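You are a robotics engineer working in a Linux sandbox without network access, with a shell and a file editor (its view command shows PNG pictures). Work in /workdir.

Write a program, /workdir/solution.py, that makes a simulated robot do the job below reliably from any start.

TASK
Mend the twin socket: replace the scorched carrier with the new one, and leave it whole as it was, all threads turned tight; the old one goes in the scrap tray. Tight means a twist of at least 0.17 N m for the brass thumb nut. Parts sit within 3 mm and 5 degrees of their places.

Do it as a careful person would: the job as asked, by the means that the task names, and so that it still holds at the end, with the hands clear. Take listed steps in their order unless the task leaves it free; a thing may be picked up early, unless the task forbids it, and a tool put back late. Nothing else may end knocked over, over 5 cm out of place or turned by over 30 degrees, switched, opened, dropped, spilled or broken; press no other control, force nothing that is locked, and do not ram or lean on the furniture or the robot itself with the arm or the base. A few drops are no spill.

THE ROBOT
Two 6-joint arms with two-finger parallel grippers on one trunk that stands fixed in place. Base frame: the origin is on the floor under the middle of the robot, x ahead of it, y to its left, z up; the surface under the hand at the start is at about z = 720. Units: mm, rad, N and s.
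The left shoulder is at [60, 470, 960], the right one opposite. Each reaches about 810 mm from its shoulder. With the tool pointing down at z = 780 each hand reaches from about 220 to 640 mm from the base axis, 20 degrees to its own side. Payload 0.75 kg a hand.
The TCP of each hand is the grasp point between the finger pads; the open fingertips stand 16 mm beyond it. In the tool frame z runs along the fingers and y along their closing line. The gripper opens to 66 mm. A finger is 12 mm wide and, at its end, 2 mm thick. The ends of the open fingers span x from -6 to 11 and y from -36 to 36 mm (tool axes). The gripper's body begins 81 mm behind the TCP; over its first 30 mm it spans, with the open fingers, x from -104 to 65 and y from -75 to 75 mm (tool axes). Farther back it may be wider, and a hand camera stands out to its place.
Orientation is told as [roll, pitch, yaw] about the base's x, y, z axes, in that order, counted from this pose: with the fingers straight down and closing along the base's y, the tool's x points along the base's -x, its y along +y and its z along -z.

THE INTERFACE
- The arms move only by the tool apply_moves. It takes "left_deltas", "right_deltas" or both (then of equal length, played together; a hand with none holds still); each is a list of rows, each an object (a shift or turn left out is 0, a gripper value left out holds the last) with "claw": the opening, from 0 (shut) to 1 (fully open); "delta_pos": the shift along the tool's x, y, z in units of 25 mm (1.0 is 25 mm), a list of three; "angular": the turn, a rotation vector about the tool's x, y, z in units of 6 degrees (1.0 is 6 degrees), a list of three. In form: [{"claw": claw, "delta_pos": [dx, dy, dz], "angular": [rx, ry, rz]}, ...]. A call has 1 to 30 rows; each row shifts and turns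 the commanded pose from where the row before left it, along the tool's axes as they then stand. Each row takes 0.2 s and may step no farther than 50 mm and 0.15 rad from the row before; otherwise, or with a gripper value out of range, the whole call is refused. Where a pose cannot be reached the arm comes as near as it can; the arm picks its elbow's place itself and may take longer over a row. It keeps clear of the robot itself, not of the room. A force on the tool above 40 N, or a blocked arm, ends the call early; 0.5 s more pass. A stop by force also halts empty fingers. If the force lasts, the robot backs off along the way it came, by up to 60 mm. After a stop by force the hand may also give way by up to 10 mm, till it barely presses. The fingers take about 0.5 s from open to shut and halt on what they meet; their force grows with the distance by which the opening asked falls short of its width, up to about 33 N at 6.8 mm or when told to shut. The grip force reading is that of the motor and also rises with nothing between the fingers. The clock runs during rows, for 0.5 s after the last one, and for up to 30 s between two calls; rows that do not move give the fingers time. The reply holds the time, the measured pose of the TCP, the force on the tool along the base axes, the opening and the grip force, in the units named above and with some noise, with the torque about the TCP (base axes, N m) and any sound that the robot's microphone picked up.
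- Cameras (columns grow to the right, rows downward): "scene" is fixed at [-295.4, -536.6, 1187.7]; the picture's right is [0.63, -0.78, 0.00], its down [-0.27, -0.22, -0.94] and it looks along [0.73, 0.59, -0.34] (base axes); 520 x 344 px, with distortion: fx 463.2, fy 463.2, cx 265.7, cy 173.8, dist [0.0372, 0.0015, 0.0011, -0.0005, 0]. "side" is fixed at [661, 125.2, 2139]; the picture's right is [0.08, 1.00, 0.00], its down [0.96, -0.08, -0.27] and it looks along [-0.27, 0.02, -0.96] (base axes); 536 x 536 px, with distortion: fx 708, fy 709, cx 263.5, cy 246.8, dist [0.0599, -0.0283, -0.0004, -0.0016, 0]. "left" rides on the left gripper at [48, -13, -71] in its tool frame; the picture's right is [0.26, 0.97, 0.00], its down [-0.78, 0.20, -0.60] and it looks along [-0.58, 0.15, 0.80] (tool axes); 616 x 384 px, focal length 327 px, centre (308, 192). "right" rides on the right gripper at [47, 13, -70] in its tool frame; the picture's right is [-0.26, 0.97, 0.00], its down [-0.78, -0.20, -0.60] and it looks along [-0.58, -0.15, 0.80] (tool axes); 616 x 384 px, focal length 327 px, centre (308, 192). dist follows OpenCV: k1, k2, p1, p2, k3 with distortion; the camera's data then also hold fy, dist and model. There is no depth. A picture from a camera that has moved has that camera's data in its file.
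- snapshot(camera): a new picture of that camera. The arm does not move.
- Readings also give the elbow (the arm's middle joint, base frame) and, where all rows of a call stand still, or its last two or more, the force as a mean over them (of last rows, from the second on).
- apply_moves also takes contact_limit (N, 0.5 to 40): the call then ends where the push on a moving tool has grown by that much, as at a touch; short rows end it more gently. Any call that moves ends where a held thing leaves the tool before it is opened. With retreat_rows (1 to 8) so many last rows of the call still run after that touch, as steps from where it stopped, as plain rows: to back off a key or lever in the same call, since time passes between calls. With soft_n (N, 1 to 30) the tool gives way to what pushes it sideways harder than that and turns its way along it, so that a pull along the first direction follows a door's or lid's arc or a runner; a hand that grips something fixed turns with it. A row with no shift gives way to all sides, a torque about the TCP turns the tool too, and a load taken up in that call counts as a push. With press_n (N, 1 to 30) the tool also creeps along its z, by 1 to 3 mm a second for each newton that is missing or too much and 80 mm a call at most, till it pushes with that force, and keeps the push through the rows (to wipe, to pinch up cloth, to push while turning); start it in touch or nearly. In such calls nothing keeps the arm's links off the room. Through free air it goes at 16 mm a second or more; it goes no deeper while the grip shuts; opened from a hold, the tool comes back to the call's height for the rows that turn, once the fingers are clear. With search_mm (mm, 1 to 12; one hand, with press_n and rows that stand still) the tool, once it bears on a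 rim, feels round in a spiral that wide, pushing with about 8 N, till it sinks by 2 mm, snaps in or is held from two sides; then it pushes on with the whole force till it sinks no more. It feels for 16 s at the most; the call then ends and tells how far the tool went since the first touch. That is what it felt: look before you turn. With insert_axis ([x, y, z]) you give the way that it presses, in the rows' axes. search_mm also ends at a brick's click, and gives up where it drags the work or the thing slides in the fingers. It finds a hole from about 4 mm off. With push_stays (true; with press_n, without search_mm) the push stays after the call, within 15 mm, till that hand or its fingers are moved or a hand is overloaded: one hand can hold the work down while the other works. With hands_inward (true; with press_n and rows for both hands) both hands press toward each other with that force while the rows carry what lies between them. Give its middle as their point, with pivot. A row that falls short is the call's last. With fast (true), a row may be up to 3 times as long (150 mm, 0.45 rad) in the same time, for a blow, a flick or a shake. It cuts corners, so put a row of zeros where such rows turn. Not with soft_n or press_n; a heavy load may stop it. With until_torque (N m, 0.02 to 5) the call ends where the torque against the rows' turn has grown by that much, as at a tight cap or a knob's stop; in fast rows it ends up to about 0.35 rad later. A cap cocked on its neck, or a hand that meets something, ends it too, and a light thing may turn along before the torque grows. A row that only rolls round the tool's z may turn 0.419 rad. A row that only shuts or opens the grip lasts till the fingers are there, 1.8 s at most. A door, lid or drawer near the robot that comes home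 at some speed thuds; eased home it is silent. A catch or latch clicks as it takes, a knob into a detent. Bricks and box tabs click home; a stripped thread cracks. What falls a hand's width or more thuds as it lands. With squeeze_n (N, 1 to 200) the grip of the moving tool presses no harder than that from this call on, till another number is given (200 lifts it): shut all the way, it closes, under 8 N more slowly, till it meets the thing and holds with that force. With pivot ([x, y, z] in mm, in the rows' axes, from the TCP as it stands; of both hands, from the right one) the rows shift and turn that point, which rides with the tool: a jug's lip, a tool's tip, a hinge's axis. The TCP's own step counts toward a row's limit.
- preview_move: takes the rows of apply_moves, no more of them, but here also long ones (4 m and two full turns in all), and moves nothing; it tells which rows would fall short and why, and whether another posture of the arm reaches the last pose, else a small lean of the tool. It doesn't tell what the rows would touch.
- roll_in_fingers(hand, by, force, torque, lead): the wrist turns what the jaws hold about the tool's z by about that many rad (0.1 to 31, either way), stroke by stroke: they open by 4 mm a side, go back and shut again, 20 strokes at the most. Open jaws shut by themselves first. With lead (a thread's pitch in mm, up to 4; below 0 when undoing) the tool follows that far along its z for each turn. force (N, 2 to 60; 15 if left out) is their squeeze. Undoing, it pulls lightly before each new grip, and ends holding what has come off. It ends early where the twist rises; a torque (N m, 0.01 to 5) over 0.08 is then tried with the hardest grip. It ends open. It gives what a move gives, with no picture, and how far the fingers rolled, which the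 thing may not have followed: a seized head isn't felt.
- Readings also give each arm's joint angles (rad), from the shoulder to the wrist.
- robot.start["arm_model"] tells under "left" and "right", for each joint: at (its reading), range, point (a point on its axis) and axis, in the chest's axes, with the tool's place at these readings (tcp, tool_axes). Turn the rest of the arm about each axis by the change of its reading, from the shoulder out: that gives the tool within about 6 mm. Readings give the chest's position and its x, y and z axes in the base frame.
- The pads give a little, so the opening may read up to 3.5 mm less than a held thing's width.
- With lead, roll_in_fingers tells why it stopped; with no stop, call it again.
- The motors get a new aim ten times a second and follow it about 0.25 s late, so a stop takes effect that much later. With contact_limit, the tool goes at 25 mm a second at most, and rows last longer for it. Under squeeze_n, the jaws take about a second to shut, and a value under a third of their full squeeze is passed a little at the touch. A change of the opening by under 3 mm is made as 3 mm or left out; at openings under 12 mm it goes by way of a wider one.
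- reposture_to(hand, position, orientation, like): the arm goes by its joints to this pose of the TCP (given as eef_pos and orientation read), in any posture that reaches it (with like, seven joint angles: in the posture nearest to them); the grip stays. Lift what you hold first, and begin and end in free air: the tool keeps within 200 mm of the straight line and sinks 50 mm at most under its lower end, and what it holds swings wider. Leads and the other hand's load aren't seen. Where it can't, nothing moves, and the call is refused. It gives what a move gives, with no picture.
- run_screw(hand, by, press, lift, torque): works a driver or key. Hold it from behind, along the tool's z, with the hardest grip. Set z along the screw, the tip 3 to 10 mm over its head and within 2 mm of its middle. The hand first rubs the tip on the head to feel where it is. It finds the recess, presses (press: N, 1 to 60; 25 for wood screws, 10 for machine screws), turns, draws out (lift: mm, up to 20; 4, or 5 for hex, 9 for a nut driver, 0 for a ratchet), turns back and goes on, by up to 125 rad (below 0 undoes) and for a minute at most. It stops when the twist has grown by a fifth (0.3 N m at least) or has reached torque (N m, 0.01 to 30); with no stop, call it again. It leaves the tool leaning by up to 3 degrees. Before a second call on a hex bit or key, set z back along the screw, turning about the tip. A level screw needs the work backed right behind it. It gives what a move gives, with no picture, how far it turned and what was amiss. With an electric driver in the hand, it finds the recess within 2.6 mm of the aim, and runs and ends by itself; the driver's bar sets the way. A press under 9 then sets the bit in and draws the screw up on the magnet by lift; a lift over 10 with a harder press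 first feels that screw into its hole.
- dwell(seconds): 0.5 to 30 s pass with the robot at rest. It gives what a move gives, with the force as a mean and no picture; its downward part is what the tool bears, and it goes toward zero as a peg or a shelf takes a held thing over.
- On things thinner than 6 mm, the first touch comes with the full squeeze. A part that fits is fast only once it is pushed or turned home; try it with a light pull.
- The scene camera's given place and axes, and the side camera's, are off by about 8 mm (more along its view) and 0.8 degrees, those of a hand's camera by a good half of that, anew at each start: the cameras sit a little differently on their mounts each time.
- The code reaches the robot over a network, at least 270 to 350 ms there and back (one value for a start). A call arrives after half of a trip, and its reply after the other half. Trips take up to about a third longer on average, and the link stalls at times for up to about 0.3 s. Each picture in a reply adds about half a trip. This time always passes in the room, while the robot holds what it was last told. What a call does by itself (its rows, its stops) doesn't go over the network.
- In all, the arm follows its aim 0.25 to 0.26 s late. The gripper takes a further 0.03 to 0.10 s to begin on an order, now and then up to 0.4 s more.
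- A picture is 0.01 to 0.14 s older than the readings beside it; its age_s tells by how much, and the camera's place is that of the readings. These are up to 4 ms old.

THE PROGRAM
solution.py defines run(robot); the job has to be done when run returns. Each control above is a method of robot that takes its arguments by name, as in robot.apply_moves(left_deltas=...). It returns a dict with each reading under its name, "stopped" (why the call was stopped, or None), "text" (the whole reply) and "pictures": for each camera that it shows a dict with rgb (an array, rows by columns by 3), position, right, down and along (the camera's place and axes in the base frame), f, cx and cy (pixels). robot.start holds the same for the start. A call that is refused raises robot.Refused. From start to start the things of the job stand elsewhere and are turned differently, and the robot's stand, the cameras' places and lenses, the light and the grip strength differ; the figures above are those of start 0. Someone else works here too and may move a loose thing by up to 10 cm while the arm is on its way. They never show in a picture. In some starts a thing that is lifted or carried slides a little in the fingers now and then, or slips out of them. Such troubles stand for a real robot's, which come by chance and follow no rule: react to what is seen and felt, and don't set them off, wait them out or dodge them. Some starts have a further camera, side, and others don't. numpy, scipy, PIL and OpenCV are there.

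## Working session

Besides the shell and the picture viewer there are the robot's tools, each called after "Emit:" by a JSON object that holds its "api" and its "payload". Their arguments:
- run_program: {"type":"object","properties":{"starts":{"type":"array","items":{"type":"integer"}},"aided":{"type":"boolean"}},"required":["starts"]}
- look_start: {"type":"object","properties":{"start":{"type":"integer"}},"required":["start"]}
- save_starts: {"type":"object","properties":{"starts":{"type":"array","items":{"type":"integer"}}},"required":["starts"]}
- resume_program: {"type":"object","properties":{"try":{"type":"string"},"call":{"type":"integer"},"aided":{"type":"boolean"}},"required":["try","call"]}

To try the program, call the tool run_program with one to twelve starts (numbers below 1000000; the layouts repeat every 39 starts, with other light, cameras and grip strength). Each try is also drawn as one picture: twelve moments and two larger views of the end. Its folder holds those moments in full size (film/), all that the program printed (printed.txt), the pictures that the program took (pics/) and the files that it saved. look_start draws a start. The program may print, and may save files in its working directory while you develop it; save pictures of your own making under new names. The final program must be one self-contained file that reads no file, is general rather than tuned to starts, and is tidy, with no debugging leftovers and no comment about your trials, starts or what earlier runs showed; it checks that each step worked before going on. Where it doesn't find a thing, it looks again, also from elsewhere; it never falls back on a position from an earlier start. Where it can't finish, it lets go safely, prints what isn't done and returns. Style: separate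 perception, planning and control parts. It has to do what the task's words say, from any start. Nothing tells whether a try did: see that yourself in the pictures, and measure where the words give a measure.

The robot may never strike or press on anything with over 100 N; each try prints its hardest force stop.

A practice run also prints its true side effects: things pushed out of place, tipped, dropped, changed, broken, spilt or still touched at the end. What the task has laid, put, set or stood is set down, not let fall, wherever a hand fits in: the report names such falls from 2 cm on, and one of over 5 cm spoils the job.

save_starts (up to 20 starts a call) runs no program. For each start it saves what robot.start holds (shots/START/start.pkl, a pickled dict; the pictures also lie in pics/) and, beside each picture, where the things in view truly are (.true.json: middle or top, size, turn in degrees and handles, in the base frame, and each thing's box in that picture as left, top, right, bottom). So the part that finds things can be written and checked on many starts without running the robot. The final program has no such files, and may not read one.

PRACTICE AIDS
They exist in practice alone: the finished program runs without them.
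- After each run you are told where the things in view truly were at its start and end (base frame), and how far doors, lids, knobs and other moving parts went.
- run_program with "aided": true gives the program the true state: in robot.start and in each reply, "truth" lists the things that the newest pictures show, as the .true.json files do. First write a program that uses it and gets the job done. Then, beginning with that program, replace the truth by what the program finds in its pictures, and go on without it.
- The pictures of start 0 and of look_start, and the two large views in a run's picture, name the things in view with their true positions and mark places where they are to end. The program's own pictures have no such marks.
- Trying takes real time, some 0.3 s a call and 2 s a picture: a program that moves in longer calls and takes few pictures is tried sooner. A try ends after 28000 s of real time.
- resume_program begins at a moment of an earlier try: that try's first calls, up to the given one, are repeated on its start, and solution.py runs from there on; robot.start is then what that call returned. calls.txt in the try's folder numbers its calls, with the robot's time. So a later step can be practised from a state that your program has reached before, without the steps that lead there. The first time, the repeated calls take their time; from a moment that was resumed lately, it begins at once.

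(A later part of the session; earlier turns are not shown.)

```bash
cd /workdir; ls; wc -l src/* dev/*; cat src/p0_geometry.py
```

```text
build
dev
pics
runs
shots
solution.py
src
start0
summ.txt
tools
    102 src/p0_geometry.py
    284 src/p1_tracker.py
    348 src/p2_scene.py
    219 src/p3_planning.py
    235 src/p4_control.py
    431 src/p5_job.py
      0 dev/__pycache__
     43 dev/arm0.py
    146 dev/ctl.py
     22 dev/exp1.py
     59 dev/exp2.py
    121 dev/hooks.py
     40 dev/kin.py
     28 dev/models.py
    255 dev/vis.py
   2333 total
"""Mends the twin socket: swaps the scorched carrier for the new one and closes the socket again.

The program has five parts: geometry, perception, planning, control and the job itself.
Lengths are in mm, angles in rad, and poses are 4 x 4 matrices.
"""
import itertools
from functools import partial

import cv2
import numpy as np
from scipy.ndimage import map_coordinates
from scipy.spatial.transform import Rotation

# ======================================================================================
# Geometry
# ======================================================================================

TABLE = 720.
X, Y, UP = np.eye(3)
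FINGERS_DOWN = np.diag([-1., 1., -1.])


def turn(vector):
    return cv2.Rodrigues(np.array(vector, float))[0]


def turn_vector(matrix):
    return Rotation.from_matrix(matrix).as_rotvec()


def nearest_turn(matrix):
    u, _, v = np.linalg.svd(matrix)
    return u @ v


def pose(position=(0, 0, 0), rotation=np.eye(3)):
    T = np.eye(4)
    T[:3, :3], T[:3, 3] = rotation, position
    return T


def level(position, yaw=0.):
    return pose(position, turn(UP * yaw))


def yaw_of(T):
    return np.arctan2(T[1, 0], T[0, 0])


def inverse(T):
    return pose(-T[:3, :3].T @ T[:3, 3], T[:3, :3].T)


def apply(T, points):
    return np.asarray(points) @ T[:3, :3].T + T[:3, 3]


def shifted(T, shift):
    return pose(T[:3, 3] + shift, T[:3, :3])


def gap(A, B):
    """The shift and the turn from A to B, in the base's axes."""
    return np.r_[B[:3, 3] - A[:3, 3], turn_vector(B[:3, :3] @ A[:3, :3].T)]


def stepped(T, step):
    """T moved by a shift and a turn in the base's axes."""
    return pose(T[:3, 3] + step[:3], turn(step[3:]) @ T[:3, :3])


def offset(A, B):
    """The shift and the turn from A to B, in A's axes."""
    return gap(np.eye(4), inverse(A) @ B)


def nudged(T, step):
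    """T moved by a shift and a turn in its own axes."""
    return T @ pose(step[:3], turn(step[3:]))


def norm(vector):
    return np.linalg.norm(vector, axis=-1)


def unit(vector):
    return vector / (norm(vector)[..., None] + 1e-12)


def spread(shift, height, tilt, yaw):
    """The covariance of a pose, from its standard deviations in mm and degrees."""
    return np.diag(np.r_[np.broadcast_to(shift, 2), height, np.radians(np.r_[np.broadcast_to(tilt, 2), yaw])] ** 2)


class Trouble(Exception):
    """A step did not work, but may when tried again."""


class DeadEnd(Exception):
    """The job cannot go on."""

wc: dev/__pycache__: Is a directory
```

```bash
cd /workdir; cat src/p4_control.py
```

```text
# ======================================================================================
# Control
# ======================================================================================

FULL_OPENING = 66.
HARDEST_GRIP = 200.
JOINT_JERK = np.array([.8, 1.2, 1., 2.5, 2.5, 2.5]) * 1e-3


class Link:
    """The robot and its latest readings."""

    def __init__(self, robot):
        self.robot, self.readings = robot, robot.start

    def call(self, control, **arguments):
        try:
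            reply = getattr(self.robot, control)(**arguments)
        except self.robot.Refused as refusal:
            raise Trouble(f'a call was refused: {refusal}')
        if 'time_s' in reply:
            self.readings = reply
        return reply


class JointLag:
    """How far each joint's command must lead it to move it back (first row) or forth (second row).

    Friction holds a joint still between the two. The shoulder's lag grows with the arm's reach.
    """
    BASE = np.array([[-2, 0, -15, -3, -3, -2.5], [2, 12, 2, 3, 3, 2.5]]) * 1e-3
    PER_MM = np.array([[0, -92, 0, 0, 0, 0], [0, -35, 0, 0, 0, 0]]) * 1e-6
    GAIN = np.array([.1, .4, .3, .05, .15, 0])

    def __init__(self):
        self.learned = np.zeros((2, 6))

    def band(self, reach):
        """The middle and the half width of the band."""
        back, forth = self.BASE + self.PER_MM * reach + self.learned
        return (back + forth) / 2, np.maximum((forth - back) / 2, .0015)

    def learn(self, reach, ways, moved, lag):
        """Only a joint that has come some way shows its lag."""
        middle, half = self.band(reach)
        surplus = np.clip(lag - middle - ways * half, -.012, .012)
        self.learned += np.array([ways < 0, ways > 0]) * (moved * ways > .012) * self.GAIN * surplus


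class Arm:
    """Moves one arm. Goals are true poses; the eye turns them into the poses that the robot reads."""

    def __init__(self, link, side):
        self.link, self.side = link, side
        self.kinematics, self.lag = Kinematics(link.readings, side), JointLag()
        self.eye = Eye(link.readings['pictures'][side], self.read, self.width)
        self.command, self.command_known = self.read, False
        self.held = None

    def reading(self, name):
        return self.link.readings[f'{self.side}_{name}']

    @property
    def read(self):
        return pose(self.reading('eef_pos'), Rotation.from_euler('xyz', self.reading('orientation')).as_matrix() @ FINGERS_DOWN)

    @property
    def T(self):
        return self.eye.true(self.read)

    @property
    def width(self):
        return self.reading('gripper_width')

    @property
    def twist(self):
        """The torque against a clockwise turn of the hand."""
        return self.reading('moment')[2]

    @property
    def joints(self):
        return self.kinematics.solve(self.read, np.array(self.reading('joint angles'))[Kinematics.JOINTS])

    @property
    def at_ease(self):
        """The command that holds the hand where it is, without pushing."""
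        joints = self.joints
        return self.kinematics.forward(joints + self.lag.band(self.kinematics.reach(joints))[0])[0]

    def look(self):
        return self.eye.view(self.link.call('snapshot', camera=self.side)['pictures'][self.side], self.width)

    def grip(self, opening, squeeze=HARDEST_GRIP):
        self.link.call('apply_moves', **{f'{self.side}_deltas': [{'claw': opening / FULL_OPENING}]}, squeeze_n=squeeze)

    def renew_command(self):
        """Commands the pose that the hand is in, so that later steps start from a known command."""
        self.command = self.at_ease
        orientation = Rotation.from_matrix(self.command[:3, :3] @ FINGERS_DOWN).as_euler('xyz')
        self.link.call('reposture_to', hand=self.side, position=self.command[:3, 3].tolist(),
                       orientation=orientation.tolist(), like=self.reading('joint angles'))
        self.command_known = True

    def send(self, commands, **options):
        """Plays commanded poses; returns why the robot stopped early, if it did."""
        rows = []
        for command in commands:
            step = offset(self.command, command)
            most = .41 if norm(step[:5]) < 1e-6 else .145
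            count = int(np.ceil(max(norm(step[:3]) / 45, norm(step[3:]) / most, 1e-9)))
            for left in range(count, 0, -1):
                part = np.round(offset(self.command, command) / left, 9)
                rows.append({'delta_pos': (part[:3] / 25).tolist(), 'angular': (part[3:] / np.radians(6)).tolist()})
                self.command = nudged(self.command, part)
        for first in range(0, len(rows), 30):
            known, self.command_known = self.command_known, False
            stopped = self.link.call('apply_moves', **{f'{self.side}_deltas': rows[first:first + 30]}, **options)['stopped']
            if stopped:
                self.command = self.read
                return stopped
            self.command_known = known
        return None

    def drive(self, commands):
        """Plays commanded joint angles."""
        stopped = self.send([self.kinematics.forward(joints)[0] for joints in commands])
        if stopped:
            raise Trouble(stopped)

    def follow(self, postures, free=True):
        """Goes through joint postures, leading each joint by its lag; free is whether the hand touches nothing."""
        before = self.joints
        ways, last, commands = np.zeros(6), before.copy(), []
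        for joints in postures:
            moves = np.abs(joints - last) > .002
            ways[moves], last[moves] = np.sign(joints - last)[moves], joints[moves]
            middle, half = self.lag.band(self.kinematics.reach(joints))
            commands.append(joints + middle + half * ways)
        self.drive(commands + commands[-1:])
        if free:
            after = self.joints
            self.lag.learn(self.kinematics.reach(after), ways, after - before, commands[-1] - after)

    def line(self, goal, step=25., free=True):
        postures = [self.joints]
        for T in self.kinematics.path(self.read, self.eye.as_read(goal), step):
            postures.append(self.kinematics.solve(T, postures[-1]))
        self.follow(postures[1:], free)

    def settle(self, goal, across=.7, upward=1.5, tilt=.02, yaw=.012, tries=5):
        """Works off what is left of the way to the goal, moving as few joints as will do."""
        weights, extra = 1 / np.array([across, across, upward, tilt, tilt, yaw]), np.zeros((2, 6))
        for _ in range(tries):
            miss, joints = gap(self.read, self.eye.as_read(goal)) * weights, self.joints
            if max(norm(miss[:2]), np.abs(miss[2:]).max()) < 1:
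                return
            J, options = self.kinematics.forward(joints)[1] * weights[:, None], []
            for use in list(itertools.product((0, 1), repeat=6))[1:]:
                step = np.linalg.lstsq(J * use, miss, rcond=1e-9)[0] * use
                options.append((np.sum((J @ step - miss) ** 2) + np.sum((J * use * JOINT_JERK) ** 2), step))
            step = min(options, key=lambda option: option[0])[1]
            step *= min(1, .03 / np.abs(step).max())
            middle, half = self.lag.band(self.kinematics.reach(joints))
            sides = np.array([step < 0, step > 0])
            self.drive([joints + step + middle + np.sign(step) * half + (extra * sides).sum(0)] * 3 + [joints + step + middle])
            extra += sides * .6 * np.clip(joints + step - self.joints, -.004, .004)

    def goto(self, goal, **tolerances):
        if norm(gap(self.T, goal) * [1, 1, 1, 100, 100, 100]) > 4:
            self.line(goal, 12.)
        self.settle(goal, **tolerances)

    def swung(self, T, by):
        """The joint angles after the shoulder alone has lifted the hand from the pose T."""
        joints = self.kinematics.solve(self.eye.as_read(T), self.joints)
        return joints + np.eye(6)[1] * by / self.kinematics.forward(joints)[1][2, 1]

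    def poised(self, goal, height):
        """The pose from which a dip of that height ends at the goal."""
        return self.eye.true(self.kinematics.forward(self.swung(goal, height))[0])

    def dip(self, by):
        """Goes down by the shoulder alone, on an arc that no other joint's lag disturbs."""
        self.follow([self.swung(self.T, -way) for way in np.arange(1, 5) * by / 4], free=False)

    def stir(self, centre, push=3., radius=4.5):
        """Bears lightly on what holds the hand up and moves it round the centre in a widening spiral."""
        joints = self.swung(at_height(centre, self.T[2, 3]), -push)
        middle, half = self.lag.band(self.kinematics.reach(joints))
        joints[2] = self.joints[2]
        pushing, levers = joints + middle + half * np.eye(6)[1], norm(self.kinematics.forward(joints)[1][:2].T)
        commands = []
        for row in range(28):
            wide, angle = radius * (row + 3) / 30, row * 2 * np.pi / 5.6
            sideways, outward = (wide / levers[[0, 4]] + half[[0, 4]]) * [np.cos(angle), np.sin(angle)]
            commands.append(pushing + [sideways, 0, 0, 0, outward, sideways + .012 * np.sin(1.6 * angle)])
        self.drive(commands + [pushing])

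    def rise(self, by, step=8., free=True):
        goal = shifted(self.T, UP * by)
        self.line(goal, step, free)
        if goal[2, 3] - self.T[2, 3] > 4:
            self.line(goal, step)

    def travel(self, goal, height):
        """Goes to the goal, crossing over at that height or more."""
        if height > self.T[2, 3] + 3:
            self.rise(height - self.T[2, 3], 20.)
        if not self.command_known:
            self.renew_command()
        self.line(at_height(goal, max(goal[2, 3], height)), 30.)
        if height > goal[2, 3] + 3:
            self.line(goal, 15.)

    def lower(self, goal, beyond, step=4.):
        """Goes down to a little beyond the goal unless something holds the hand up; returns its height over the goal."""
        aim = left = self.T[2, 3] - goal[2, 3]
        while aim > -beyond:
            aim = max(aim - step, -beyond)
            self.line(shifted(goal, UP * aim), 3., free=False)
            before, left = left, self.T[2, 3] - goal[2, 3]
            if left - aim > 2.5 and before - left < step / 2:
                break
        return left

    def relax(self):
        """Takes back what the command presses with."""
        self.send([self.at_ease])

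    def roll(self, to, step=.4, **options):
        """Turns the last joint alone; returns why the robot stopped early, if it did."""
        angle = to - self.kinematics.posture(self.command)[2]
        count = max(1, int(np.ceil(abs(angle) / step)))
        return self.send([rolled(self.command, angle * (index + 1) / count) for index in range(count)], **options)
```

```bash
cd /workdir; cat src/p5_job.py
```

```text
# ======================================================================================
# The job
# ======================================================================================

STROKE = 1.5 * np.pi
THREAD_LENGTH, PITCH = 6., 1.
LIGHT_GRIP, FINAL_TWIST = 5., .3
NUDGES = [(0, 0), (0, 0), (0, 1), (0, -1), (1.2, 0), (-1.2, 0)]


def between_jaws(local):
    """A part's pose in the tool frame once the jaws have centred it."""
    up, across = unit(local[:3, 2] * [1, 0, 1]), Y * (1 if local[1, 1] >= 0 else -1)
    return pose(local[:3, 3] * [1, 0, 1], np.c_[np.cross(across, up), across, up])


class Handler:
    """Finds, takes and places parts."""

    def __init__(self, robot):
        self.link = Link(robot)
        self.arms = [Arm(self.link, side) for side in ('left', 'right')]
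        self.scene = Scene([arm.eye for arm in self.arms])
        self.planner = Planner(self.scene, self.arms)
        self.working = None

    # ---- moving about

    def withdraw(self, arm):
        rest = pose((280, .9 * arm.kinematics.shoulder[1], 1000), FINGERS_DOWN)
        arm.travel(rest, self.planner.travel_height(arm, rest))

    def go(self, arm, goal):
        if self.working not in (None, arm):
            self.withdraw(self.working)
        self.working = arm
        arm.travel(goal, self.planner.travel_height(arm, goal))

    # ---- looking

    def survey(self):
        """Finds the socket, the tray and the new carrier, and maps the table around them."""
        scene, views = self.scene, []
        for arm in sorted(self.arms, key=lambda arm: abs(arm.T[1, 3])):
            self.withdraw(arm)
        for middle, yaw in ((20, 0), (-60, .5), (100, -.5)):
            for arm in self.arms:
                for x in (160, 260, 360, 450):
                    self.go(arm, level((x, middle + .53 * arm.kinematics.shoulder[1], 1060), yaw) @ pose(rotation=FINGERS_DOWN))
                    views.append(arm.look())
            missing = [part for part in (scene.block, scene.tray, scene.new) if part.local is None and not scene.search(views, part)]
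            if not missing:
                break
        else:
            raise DeadEnd(f'the {missing[0].name} was not found')
        for arm in self.arms[::-1]:
            self.go(arm, self.planner.viewpoint(arm, scene.block.T[:3, 3], 950))
            views.append(arm.look())
            scene.track(views[-1], scene.block) or scene.search(views[-1:], scene.block)
        self.planner.map_table(views)

    def find(self, arm, part):
        """Looks round the place where a part was last, ever wider, till it shows."""
        views, place = [], part.T[:3, 3]
        for height, shifts in ((930, [(0, 0)]), (980, [(-80, 0), (30, 80), (30, -80)]), (1050, [(-120, 130), (-120, -130), (60, 0)])):
            for shift in shifts:
                self.go(arm, self.planner.viewpoint(arm, place + np.r_[shift, 0], height))
                views.append(arm.look())
                if arm.held is not None:
                    corners = arm.held.corners(arm.held.local)
                    views[-1].mask(apply(arm.eye.mount, np.r_[corners, corners + arm.held.local[:3, 2] * arm.held.height]))
            if self.scene.search(views, part):
                return
        raise DeadEnd(f'the {part.name} was not found again')

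    def observe(self, arm, part):
        """Takes a picture and corrects the poses of the hand's load, the part and what the part rides on."""
        view, root, before = arm.look(), part.root, part.root.T
        if arm.held is not None:
            self.check_load(arm, view)
        if not self.scene.track(view, root):
            self.find(arm, root)
            raise Trouble(f'the {root.name} was not where it had been')
        if norm(gap(before, root.T) * [1, 1, 1, 0, 0, 100]) > 30:
            raise Trouble(f'the {root.name} has moved')
        return view

    def check_load(self, arm, view):
        """Measures how the held part sits in the fingers."""
        part = arm.held
        if arm.width < part.size[1] - 4:
            arm.held = None
            self.scene.lay(part, level(np.r_[part.T[:2, 3], TABLE], yaw_of(part.T)), spread(30, 1, 1, 30))
            raise Trouble(f'the {part.name} has slipped out')
        part.local = between_jaws(part.local)
        if not self.scene.measure(view, part, spread((2, .6), 2, (1, 3), 1)):
            self.scene.measure(view, part, spread((6, .6), 5, (1, 12), 1))

    # ---- taking

    def reach_for(self, arm, part, grasp):
        """Brings the open fingers round a part."""
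        above = UP * (part.size[2] - part.tip_height + 5)
        self.go(arm, shifted(part.T @ grasp, above + UP * 30))
        arm.grip(part.opening)
        self.observe(arm, part)
        arm.goto(shifted(part.T @ grasp, above), across=1.5)
        self.observe(arm, part)
        arm.goto(shifted(part.T @ grasp, above), across=.7)
        if arm.lower(part.T @ grasp, beyond=0, step=8.) > 4:
            arm.rise(15)
            raise Trouble(f'the fingers did not get round the {part.name}')
        arm.settle(part.T @ grasp, across=.7, upward=.8)

    def shut_on(self, arm, part, squeeze):
        arm.grip(0, squeeze)
        if abs(arm.width - part.size[1] + 1) > 3.5:
            arm.grip(part.opening)
            raise Trouble(f'the fingers did not shut on the {part.name}')

    def lift(self, arm, part):
        """Grips the part that the fingers are round, and draws it straight out of its seat."""
        self.shut_on(arm, part, part.squeeze)
        height = 12 if part.parent is None else part.depth + 8
        if part.parent is not None:
            self.scene.loosen(part.root, spread(1.5, 0, 0, 1))
        part.local, part.parent, arm.held = between_jaws(inverse(arm.T) @ part.T), arm, part
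        arm.rise(height, step=3., free=False)
        self.check_load(arm, arm.look())

    def take(self, part, arm, grasp):
        self.reach_for(arm, part, grasp)
        self.lift(arm, part)

    def holder(self, part):
        return next((arm for arm in self.arms if arm.held is part), None)

    # ---- placing

    def let_go(self, arm):
        part = arm.held
        arm.relax()
        arm.grip(part.opening)
        arm.held = None
        arm.rise(part.size[2] - part.tip_height + 15, step=5.)

    def set_down(self, arm, place):
        """Lowers the held part onto a level surface; tells whether that was as low as expected."""
        part = arm.held
        goal = place @ inverse(part.local)
        arm.goto(shifted(goal, UP * 8), across=2.5, upward=2.5, yaw=.05)
        return arm.lower(goal, beyond=12) < 5

    def park(self, part, taker=None, worth=OUT_OF_REACH):
        """Puts a part on a free place of the table."""
        arm = self.holder(part)
        if arm is None:
            cost, arm, grasp = self.planner.grasp(part)
            if cost >= OUT_OF_REACH:
                raise DeadEnd(f'the {part.name} is out of reach')
            self.take(part, arm, grasp)
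        place = self.planner.parking(arm, part, taker, worth)
        self.go(arm, shifted(place @ inverse(part.local), UP * 20))
        self.check_load(arm, arm.look())
        if not self.set_down(arm, place):
            self.planner.avoid(part, place)
            raise Trouble(f'something is in the way of the {part.name}')
        self.scene.lay(part, level(np.r_[part.T[:2, 3], TABLE], yaw_of(part.T)), spread(2, .2, .3, 2))
        self.let_go(arm)
        self.observe(arm, part)

    def fetch(self, part, onto, seats):
        """Gets a part into a hand that can bring it to one of the seats, by way of the table if need be."""
        goals = [onto.T @ seat for seat in seats]
        for _ in range(3):
            last_cost, taker, _ = self.planner.grasp(part, goals, onto, source=False)
            if last_cost >= OUT_OF_REACH:
                break
            arm = self.holder(part)
            if arm is None:
                cost, arm, grasp = self.planner.grasp(part, goals, onto)
                if cost < min(OUT_OF_REACH, last_cost + self.planner.grasp(part)[0] + 6):
                    self.take(part, arm, grasp)
                    return arm
            elif self.planner.strain(arm, np.array(goals) @ inverse(part.local), part).min() < OUT_OF_REACH:
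                return arm
            self.park(part, taker)
        raise DeadEnd(f'no hand can bring the {part.name} to the {onto.name}')

    def aim(self, arm, onto, seat):
        """Holds the load just over its seat, looking and correcting in turn; returns the tool's goal."""
        part = arm.held
        for look in range(4):
            view = self.observe(arm, onto)
            if onto.parent is not None:
                self.scene.measure(view, onto, spread(.6, .2, .2, 1))
            goal = onto.T @ seat @ inverse(part.local)
            above = shifted(goal, UP * (part.depth + 4))
            miss = gap(arm.T, above)
            arm.goto(above, across=.35, angle=.008)
            if norm(miss * [1, 1, .2, 30, 30, 30]) < 1.5:
                break
        return goal

    def aim_blind(self, arm, onto, seat):
        """As aim, for a load that hides its seat: looks from beside it."""
        part = arm.held
        aside = onto.T[:3, 1] * 85 * np.sign(onto.T[:3, 1] @ (arm.kinematics.shoulder - onto.T[:3, 3]))
        arm.goto(shifted(onto.T @ seat @ inverse(part.local), aside + UP * (part.depth + 8)), across=3, upward=3)
        self.observe(arm, onto)
        goal = onto.T @ seat @ inverse(part.local)
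        arm.goto(shifted(goal, UP * (part.depth + 6)), across=.35, angle=.006)
        return goal

    def insert(self, arm, onto, seats):
        """Sets the held part into its seat and lets go."""
        part = arm.held
        seat = self.planner.seat(arm, part, onto, seats)
        self.go(arm, shifted(onto.T @ seat @ inverse(part.local), UP * (part.depth + 15)))
        for nudge in NUDGES:
            aim = self.aim_blind if part is self.scene.cover else self.aim
            goal = aim(arm, onto, shifted(seat, np.r_[nudge, 0]))
            left = arm.lower(goal, beyond=5)
            self.scene.loosen(onto.root, spread(1, 0, 0, .5))
            if left < 3:
                part.parent, part.local = onto, seat
                self.let_go(arm)
                return seat
            arm.rise(part.depth + 5 - left, step=4., free=False)
        raise Trouble(f'the {part.name} did not go in')

    def fit(self, part, onto, seats):
        """Brings a part into its seat, and checks that it sits there."""
        arm = self.fetch(part, onto, seats)
        seat = self.insert(arm, onto, seats)
        if not self.scene.measure(self.observe(arm, onto), part, spread(1.5, 3, 4, 2)):
            raise Trouble(f'the {part.name} does not show in its seat')
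        miss = offset(seat, part.local)
        if norm(miss[:3]) > 2.5 or norm(miss[3:]) > .07:
            raise Trouble(f'the {part.name} is not right in its seat')
        part.local = level(part.local[:3, 3] * [1, 1, 0] + seat[2, 3] * UP, yaw_of(part.local))


class Job(Handler):
    """The steps of the repair."""

    def __init__(self, robot):
        super().__init__(robot)
        self.slid = np.zeros(3)

    def steps(self):
        scene = self.scene
        both_ways = [scene.old.seat, scene.old.seat @ level((0, 0, 0), np.pi)]
        return ([('find the parts', self.survey)]
                + [('take off a thumb nut', partial(self.unscrew, nut)) for nut in scene.nuts]
                + [('take off the cover', partial(self.park, scene.cover)),
                   ('take out the scorched carrier', partial(self.park, scene.old, self.arms[1], 2)),
                   ('seat the new carrier', partial(self.fit, scene.new, scene.block, both_ways))]
                + [('move a contact bar', partial(self.move_bar, bar)) for bar in scene.bars]
                + [('put the scorched carrier in the tray', self.scrap),
                   ('put the cover on', partial(self.fit, scene.cover, scene.block, [scene.cover.seat]))]
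                + [('screw a thumb nut on', partial(self.screw_on, nut)) for nut in scene.nuts]
                + [('slide the socket back', self.slide_back)])

    # ---- carriers and bars

    def move_bar(self, bar):
        """The bar gets the same place in the socket as it had."""
        new = self.scene.new
        self.fit(bar, new, [level((0, 0, 0), np.pi * (new.local[0, 0] < 0)) @ bar.seat])

    def scrap(self):
        old, tray = self.scene.old, self.scene.tray
        seats = [level(UP * TRAY_FLOOR, yaw) for yaw in np.radians(range(0, 360, 30))]
        arm = self.fetch(old, tray, seats)
        seat = self.planner.seat(arm, old, tray, seats)
        self.go(arm, shifted(tray.T @ seat @ inverse(old.local), UP * 75))
        self.observe(arm, tray)
        arm.line(shifted(tray.T @ seat @ inverse(old.local), UP * 40))
        if not self.set_down(arm, tray.T @ seat):
            raise Trouble('the scorched carrier did not get down into the tray')
        old.local, old.parent = inverse(tray.T) @ old.T, tray
        self.let_go(arm)

    # ---- the socket's place

    def slide_socket(self, shift):
        """Slides the whole socket over the table by its cover."""
        block, cover = self.scene.block, self.scene.cover
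        cost, arm, grasp = self.planner.grasp(cover, [shifted(cover.T, shift)], block)
        if cost >= OUT_OF_REACH:
            raise DeadEnd('the socket is out of reach')
        self.reach_for(arm, cover, grasp)
        self.shut_on(arm, cover, cover.squeeze)
        before = arm.T
        arm.line(shifted(before, shift), 4., free=False)
        shift = gap(before, arm.T)[:3] * [1, 1, 0]
        block.local, self.slid = shifted(block.T, shift), self.slid + shift
        self.scene.loosen(block, spread(3, 0, 0, 3))
        arm.relax()
        arm.grip(cover.opening)
        arm.rise(45)
        self.observe(arm, block)

    def slide_back(self):
        if norm(self.slid) > 15:
            self.slide_socket(-self.slid)

    # ---- thumb nuts

    def nut_arm(self, nut):
        """The arm that turns this nut; slides the socket nearer if neither reaches."""
        for _ in range(3):
            arm, distance = self.planner.nut_arm(nut)
            if distance < NUT_REACH:
                return arm
            self.slide_socket(self.planner.socket_shift())
        raise DeadEnd('a thumb nut is out of reach')

    def nut_height(self, arm, nut):
        """How far a nut on its stud stands above the cover."""
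        if not self.scene.measure(self.observe(arm, nut), nut, spread(.4, 3, .5, .1)):
            raise Trouble('a thumb nut does not show on its stud')
        height = nut.local[2, 3] - nut.seat[2, 3]
        nut.local = shifted(nut.seat, UP * height)
        return height

    def straddle(self, arm, nut, roll):
        """Brings the fingers round a nut on its stud, with the last joint at roll."""
        grasp = pose(UP * (nut.tip_height + FINGERTIP), FINGERS_DOWN)
        self.reach_for(arm, nut, rolled(grasp, roll - arm.kinematics.posture(arm.eye.as_read(nut.T @ grasp))[2]))

    def keep_level_with(self, arm, nut):
        arm.settle(at_height(arm.T, nut.T[2, 3] + nut.tip_height + FINGERTIP), across=1., upward=1.)

    def unscrew(self, nut):
        if self.holder(nut) is None and nut.parent is not None:
            arm = self.nut_arm(nut)
            self.straddle(arm, nut, -STROKE / 2)
            if self.nut_height(arm, nut) < .5:
                self.loosen(arm, nut)
            for _ in range(4):
                height = self.nut_height(arm, nut)
                free = height > THREAD_LENGTH - .6
                for _ in range(1 if free else int(np.ceil((THREAD_LENGTH - height) / (.75 * PITCH)))):
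                    arm.roll(-STROKE / 2)
                    self.keep_level_with(arm, nut)
                    self.shut_on(arm, nut, nut.squeeze)
                    arm.roll(STROKE / 2)
                    arm.grip(nut.opening)
                    nut.local = at_height(nut.local, min(nut.local[2, 3] + .75 * PITCH, nut.seat[2, 3] + THREAD_LENGTH))
                arm.roll(0)
                if free:
                    break
            else:
                raise Trouble('a thumb nut does not come up')
            self.keep_level_with(arm, nut)
            self.lift(arm, nut)
        self.park(nut)

    def loosen(self, arm, nut):
        """Breaks a tight nut loose, pressing down so that the socket does not turn along."""
        self.shut_on(arm, nut, HARDEST_GRIP)
        arm.rise(-8, free=False)
        arm.roll(-STROKE / 2 + .4, step=.08)
        arm.relax()
        arm.grip(nut.opening)
        self.scene.loosen(self.scene.block, spread(3, 0, 0, 5))

    def screw_on(self, nut):
        arm = self.nut_arm(nut)
        if nut.parent is not self.scene.block:
            self.fit(nut, self.scene.block, [nut.seat @ level(UP * THREAD_LENGTH, yaw) for yaw in nut.turns])
        self.straddle(arm, nut, STROKE / 2)
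        for _ in range(5):
            height = self.nut_height(arm, nut)
            if height < .6:
                break
            for _ in range(min(4, int(np.ceil(height / (.75 * PITCH))))):
                arm.roll(STROKE / 2)
                self.keep_level_with(arm, nut)
                self.shut_on(arm, nut, LIGHT_GRIP)
                arm.roll(-STROKE / 2)
                arm.grip(nut.opening)
                nut.local = at_height(nut.local, max(nut.local[2, 3] - .75 * PITCH, nut.seat[2, 3]))
            arm.roll(STROKE / 2)
        else:
            raise Trouble('a thumb nut does not go down')
        self.tighten(arm, nut)
        arm.rise(25)

    def tighten(self, arm, nut):
        self.shut_on(arm, nut, LIGHT_GRIP)
        arm.roll(-STROKE / 2)
        arm.grip(nut.opening)
        arm.roll(STROKE / 2)
        self.keep_level_with(arm, nut)
        self.shut_on(arm, nut, HARDEST_GRIP)
        arm.rise(-10, free=False)
        for step in range(1, 40):
            arm.roll(STROKE / 2 - .03 * step)
            if arm.twist > FINAL_TWIST:
                break
        arm.relax()
        arm.grip(nut.opening)

    # ---- running the steps

    def carry_out(self, step):
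        for _ in range(5):
            try:
                return step()
            except Trouble as trouble:
                print(f'trying again: {trouble}')
        raise DeadEnd('it did not work after several tries')

    def clear_hands(self):
        for arm in self.arms:
            self.withdraw(arm)


def run(robot):
    job = Job(robot)
    steps = job.steps()
    for index, (name, step) in enumerate(steps):
        try:
            job.carry_out(step)
        except DeadEnd as reason:
            print(f'Cannot {name}: {reason}. Not done: ' + '; '.join(name for name, _ in steps[index:]))
            break
    job.clear_hands()
```

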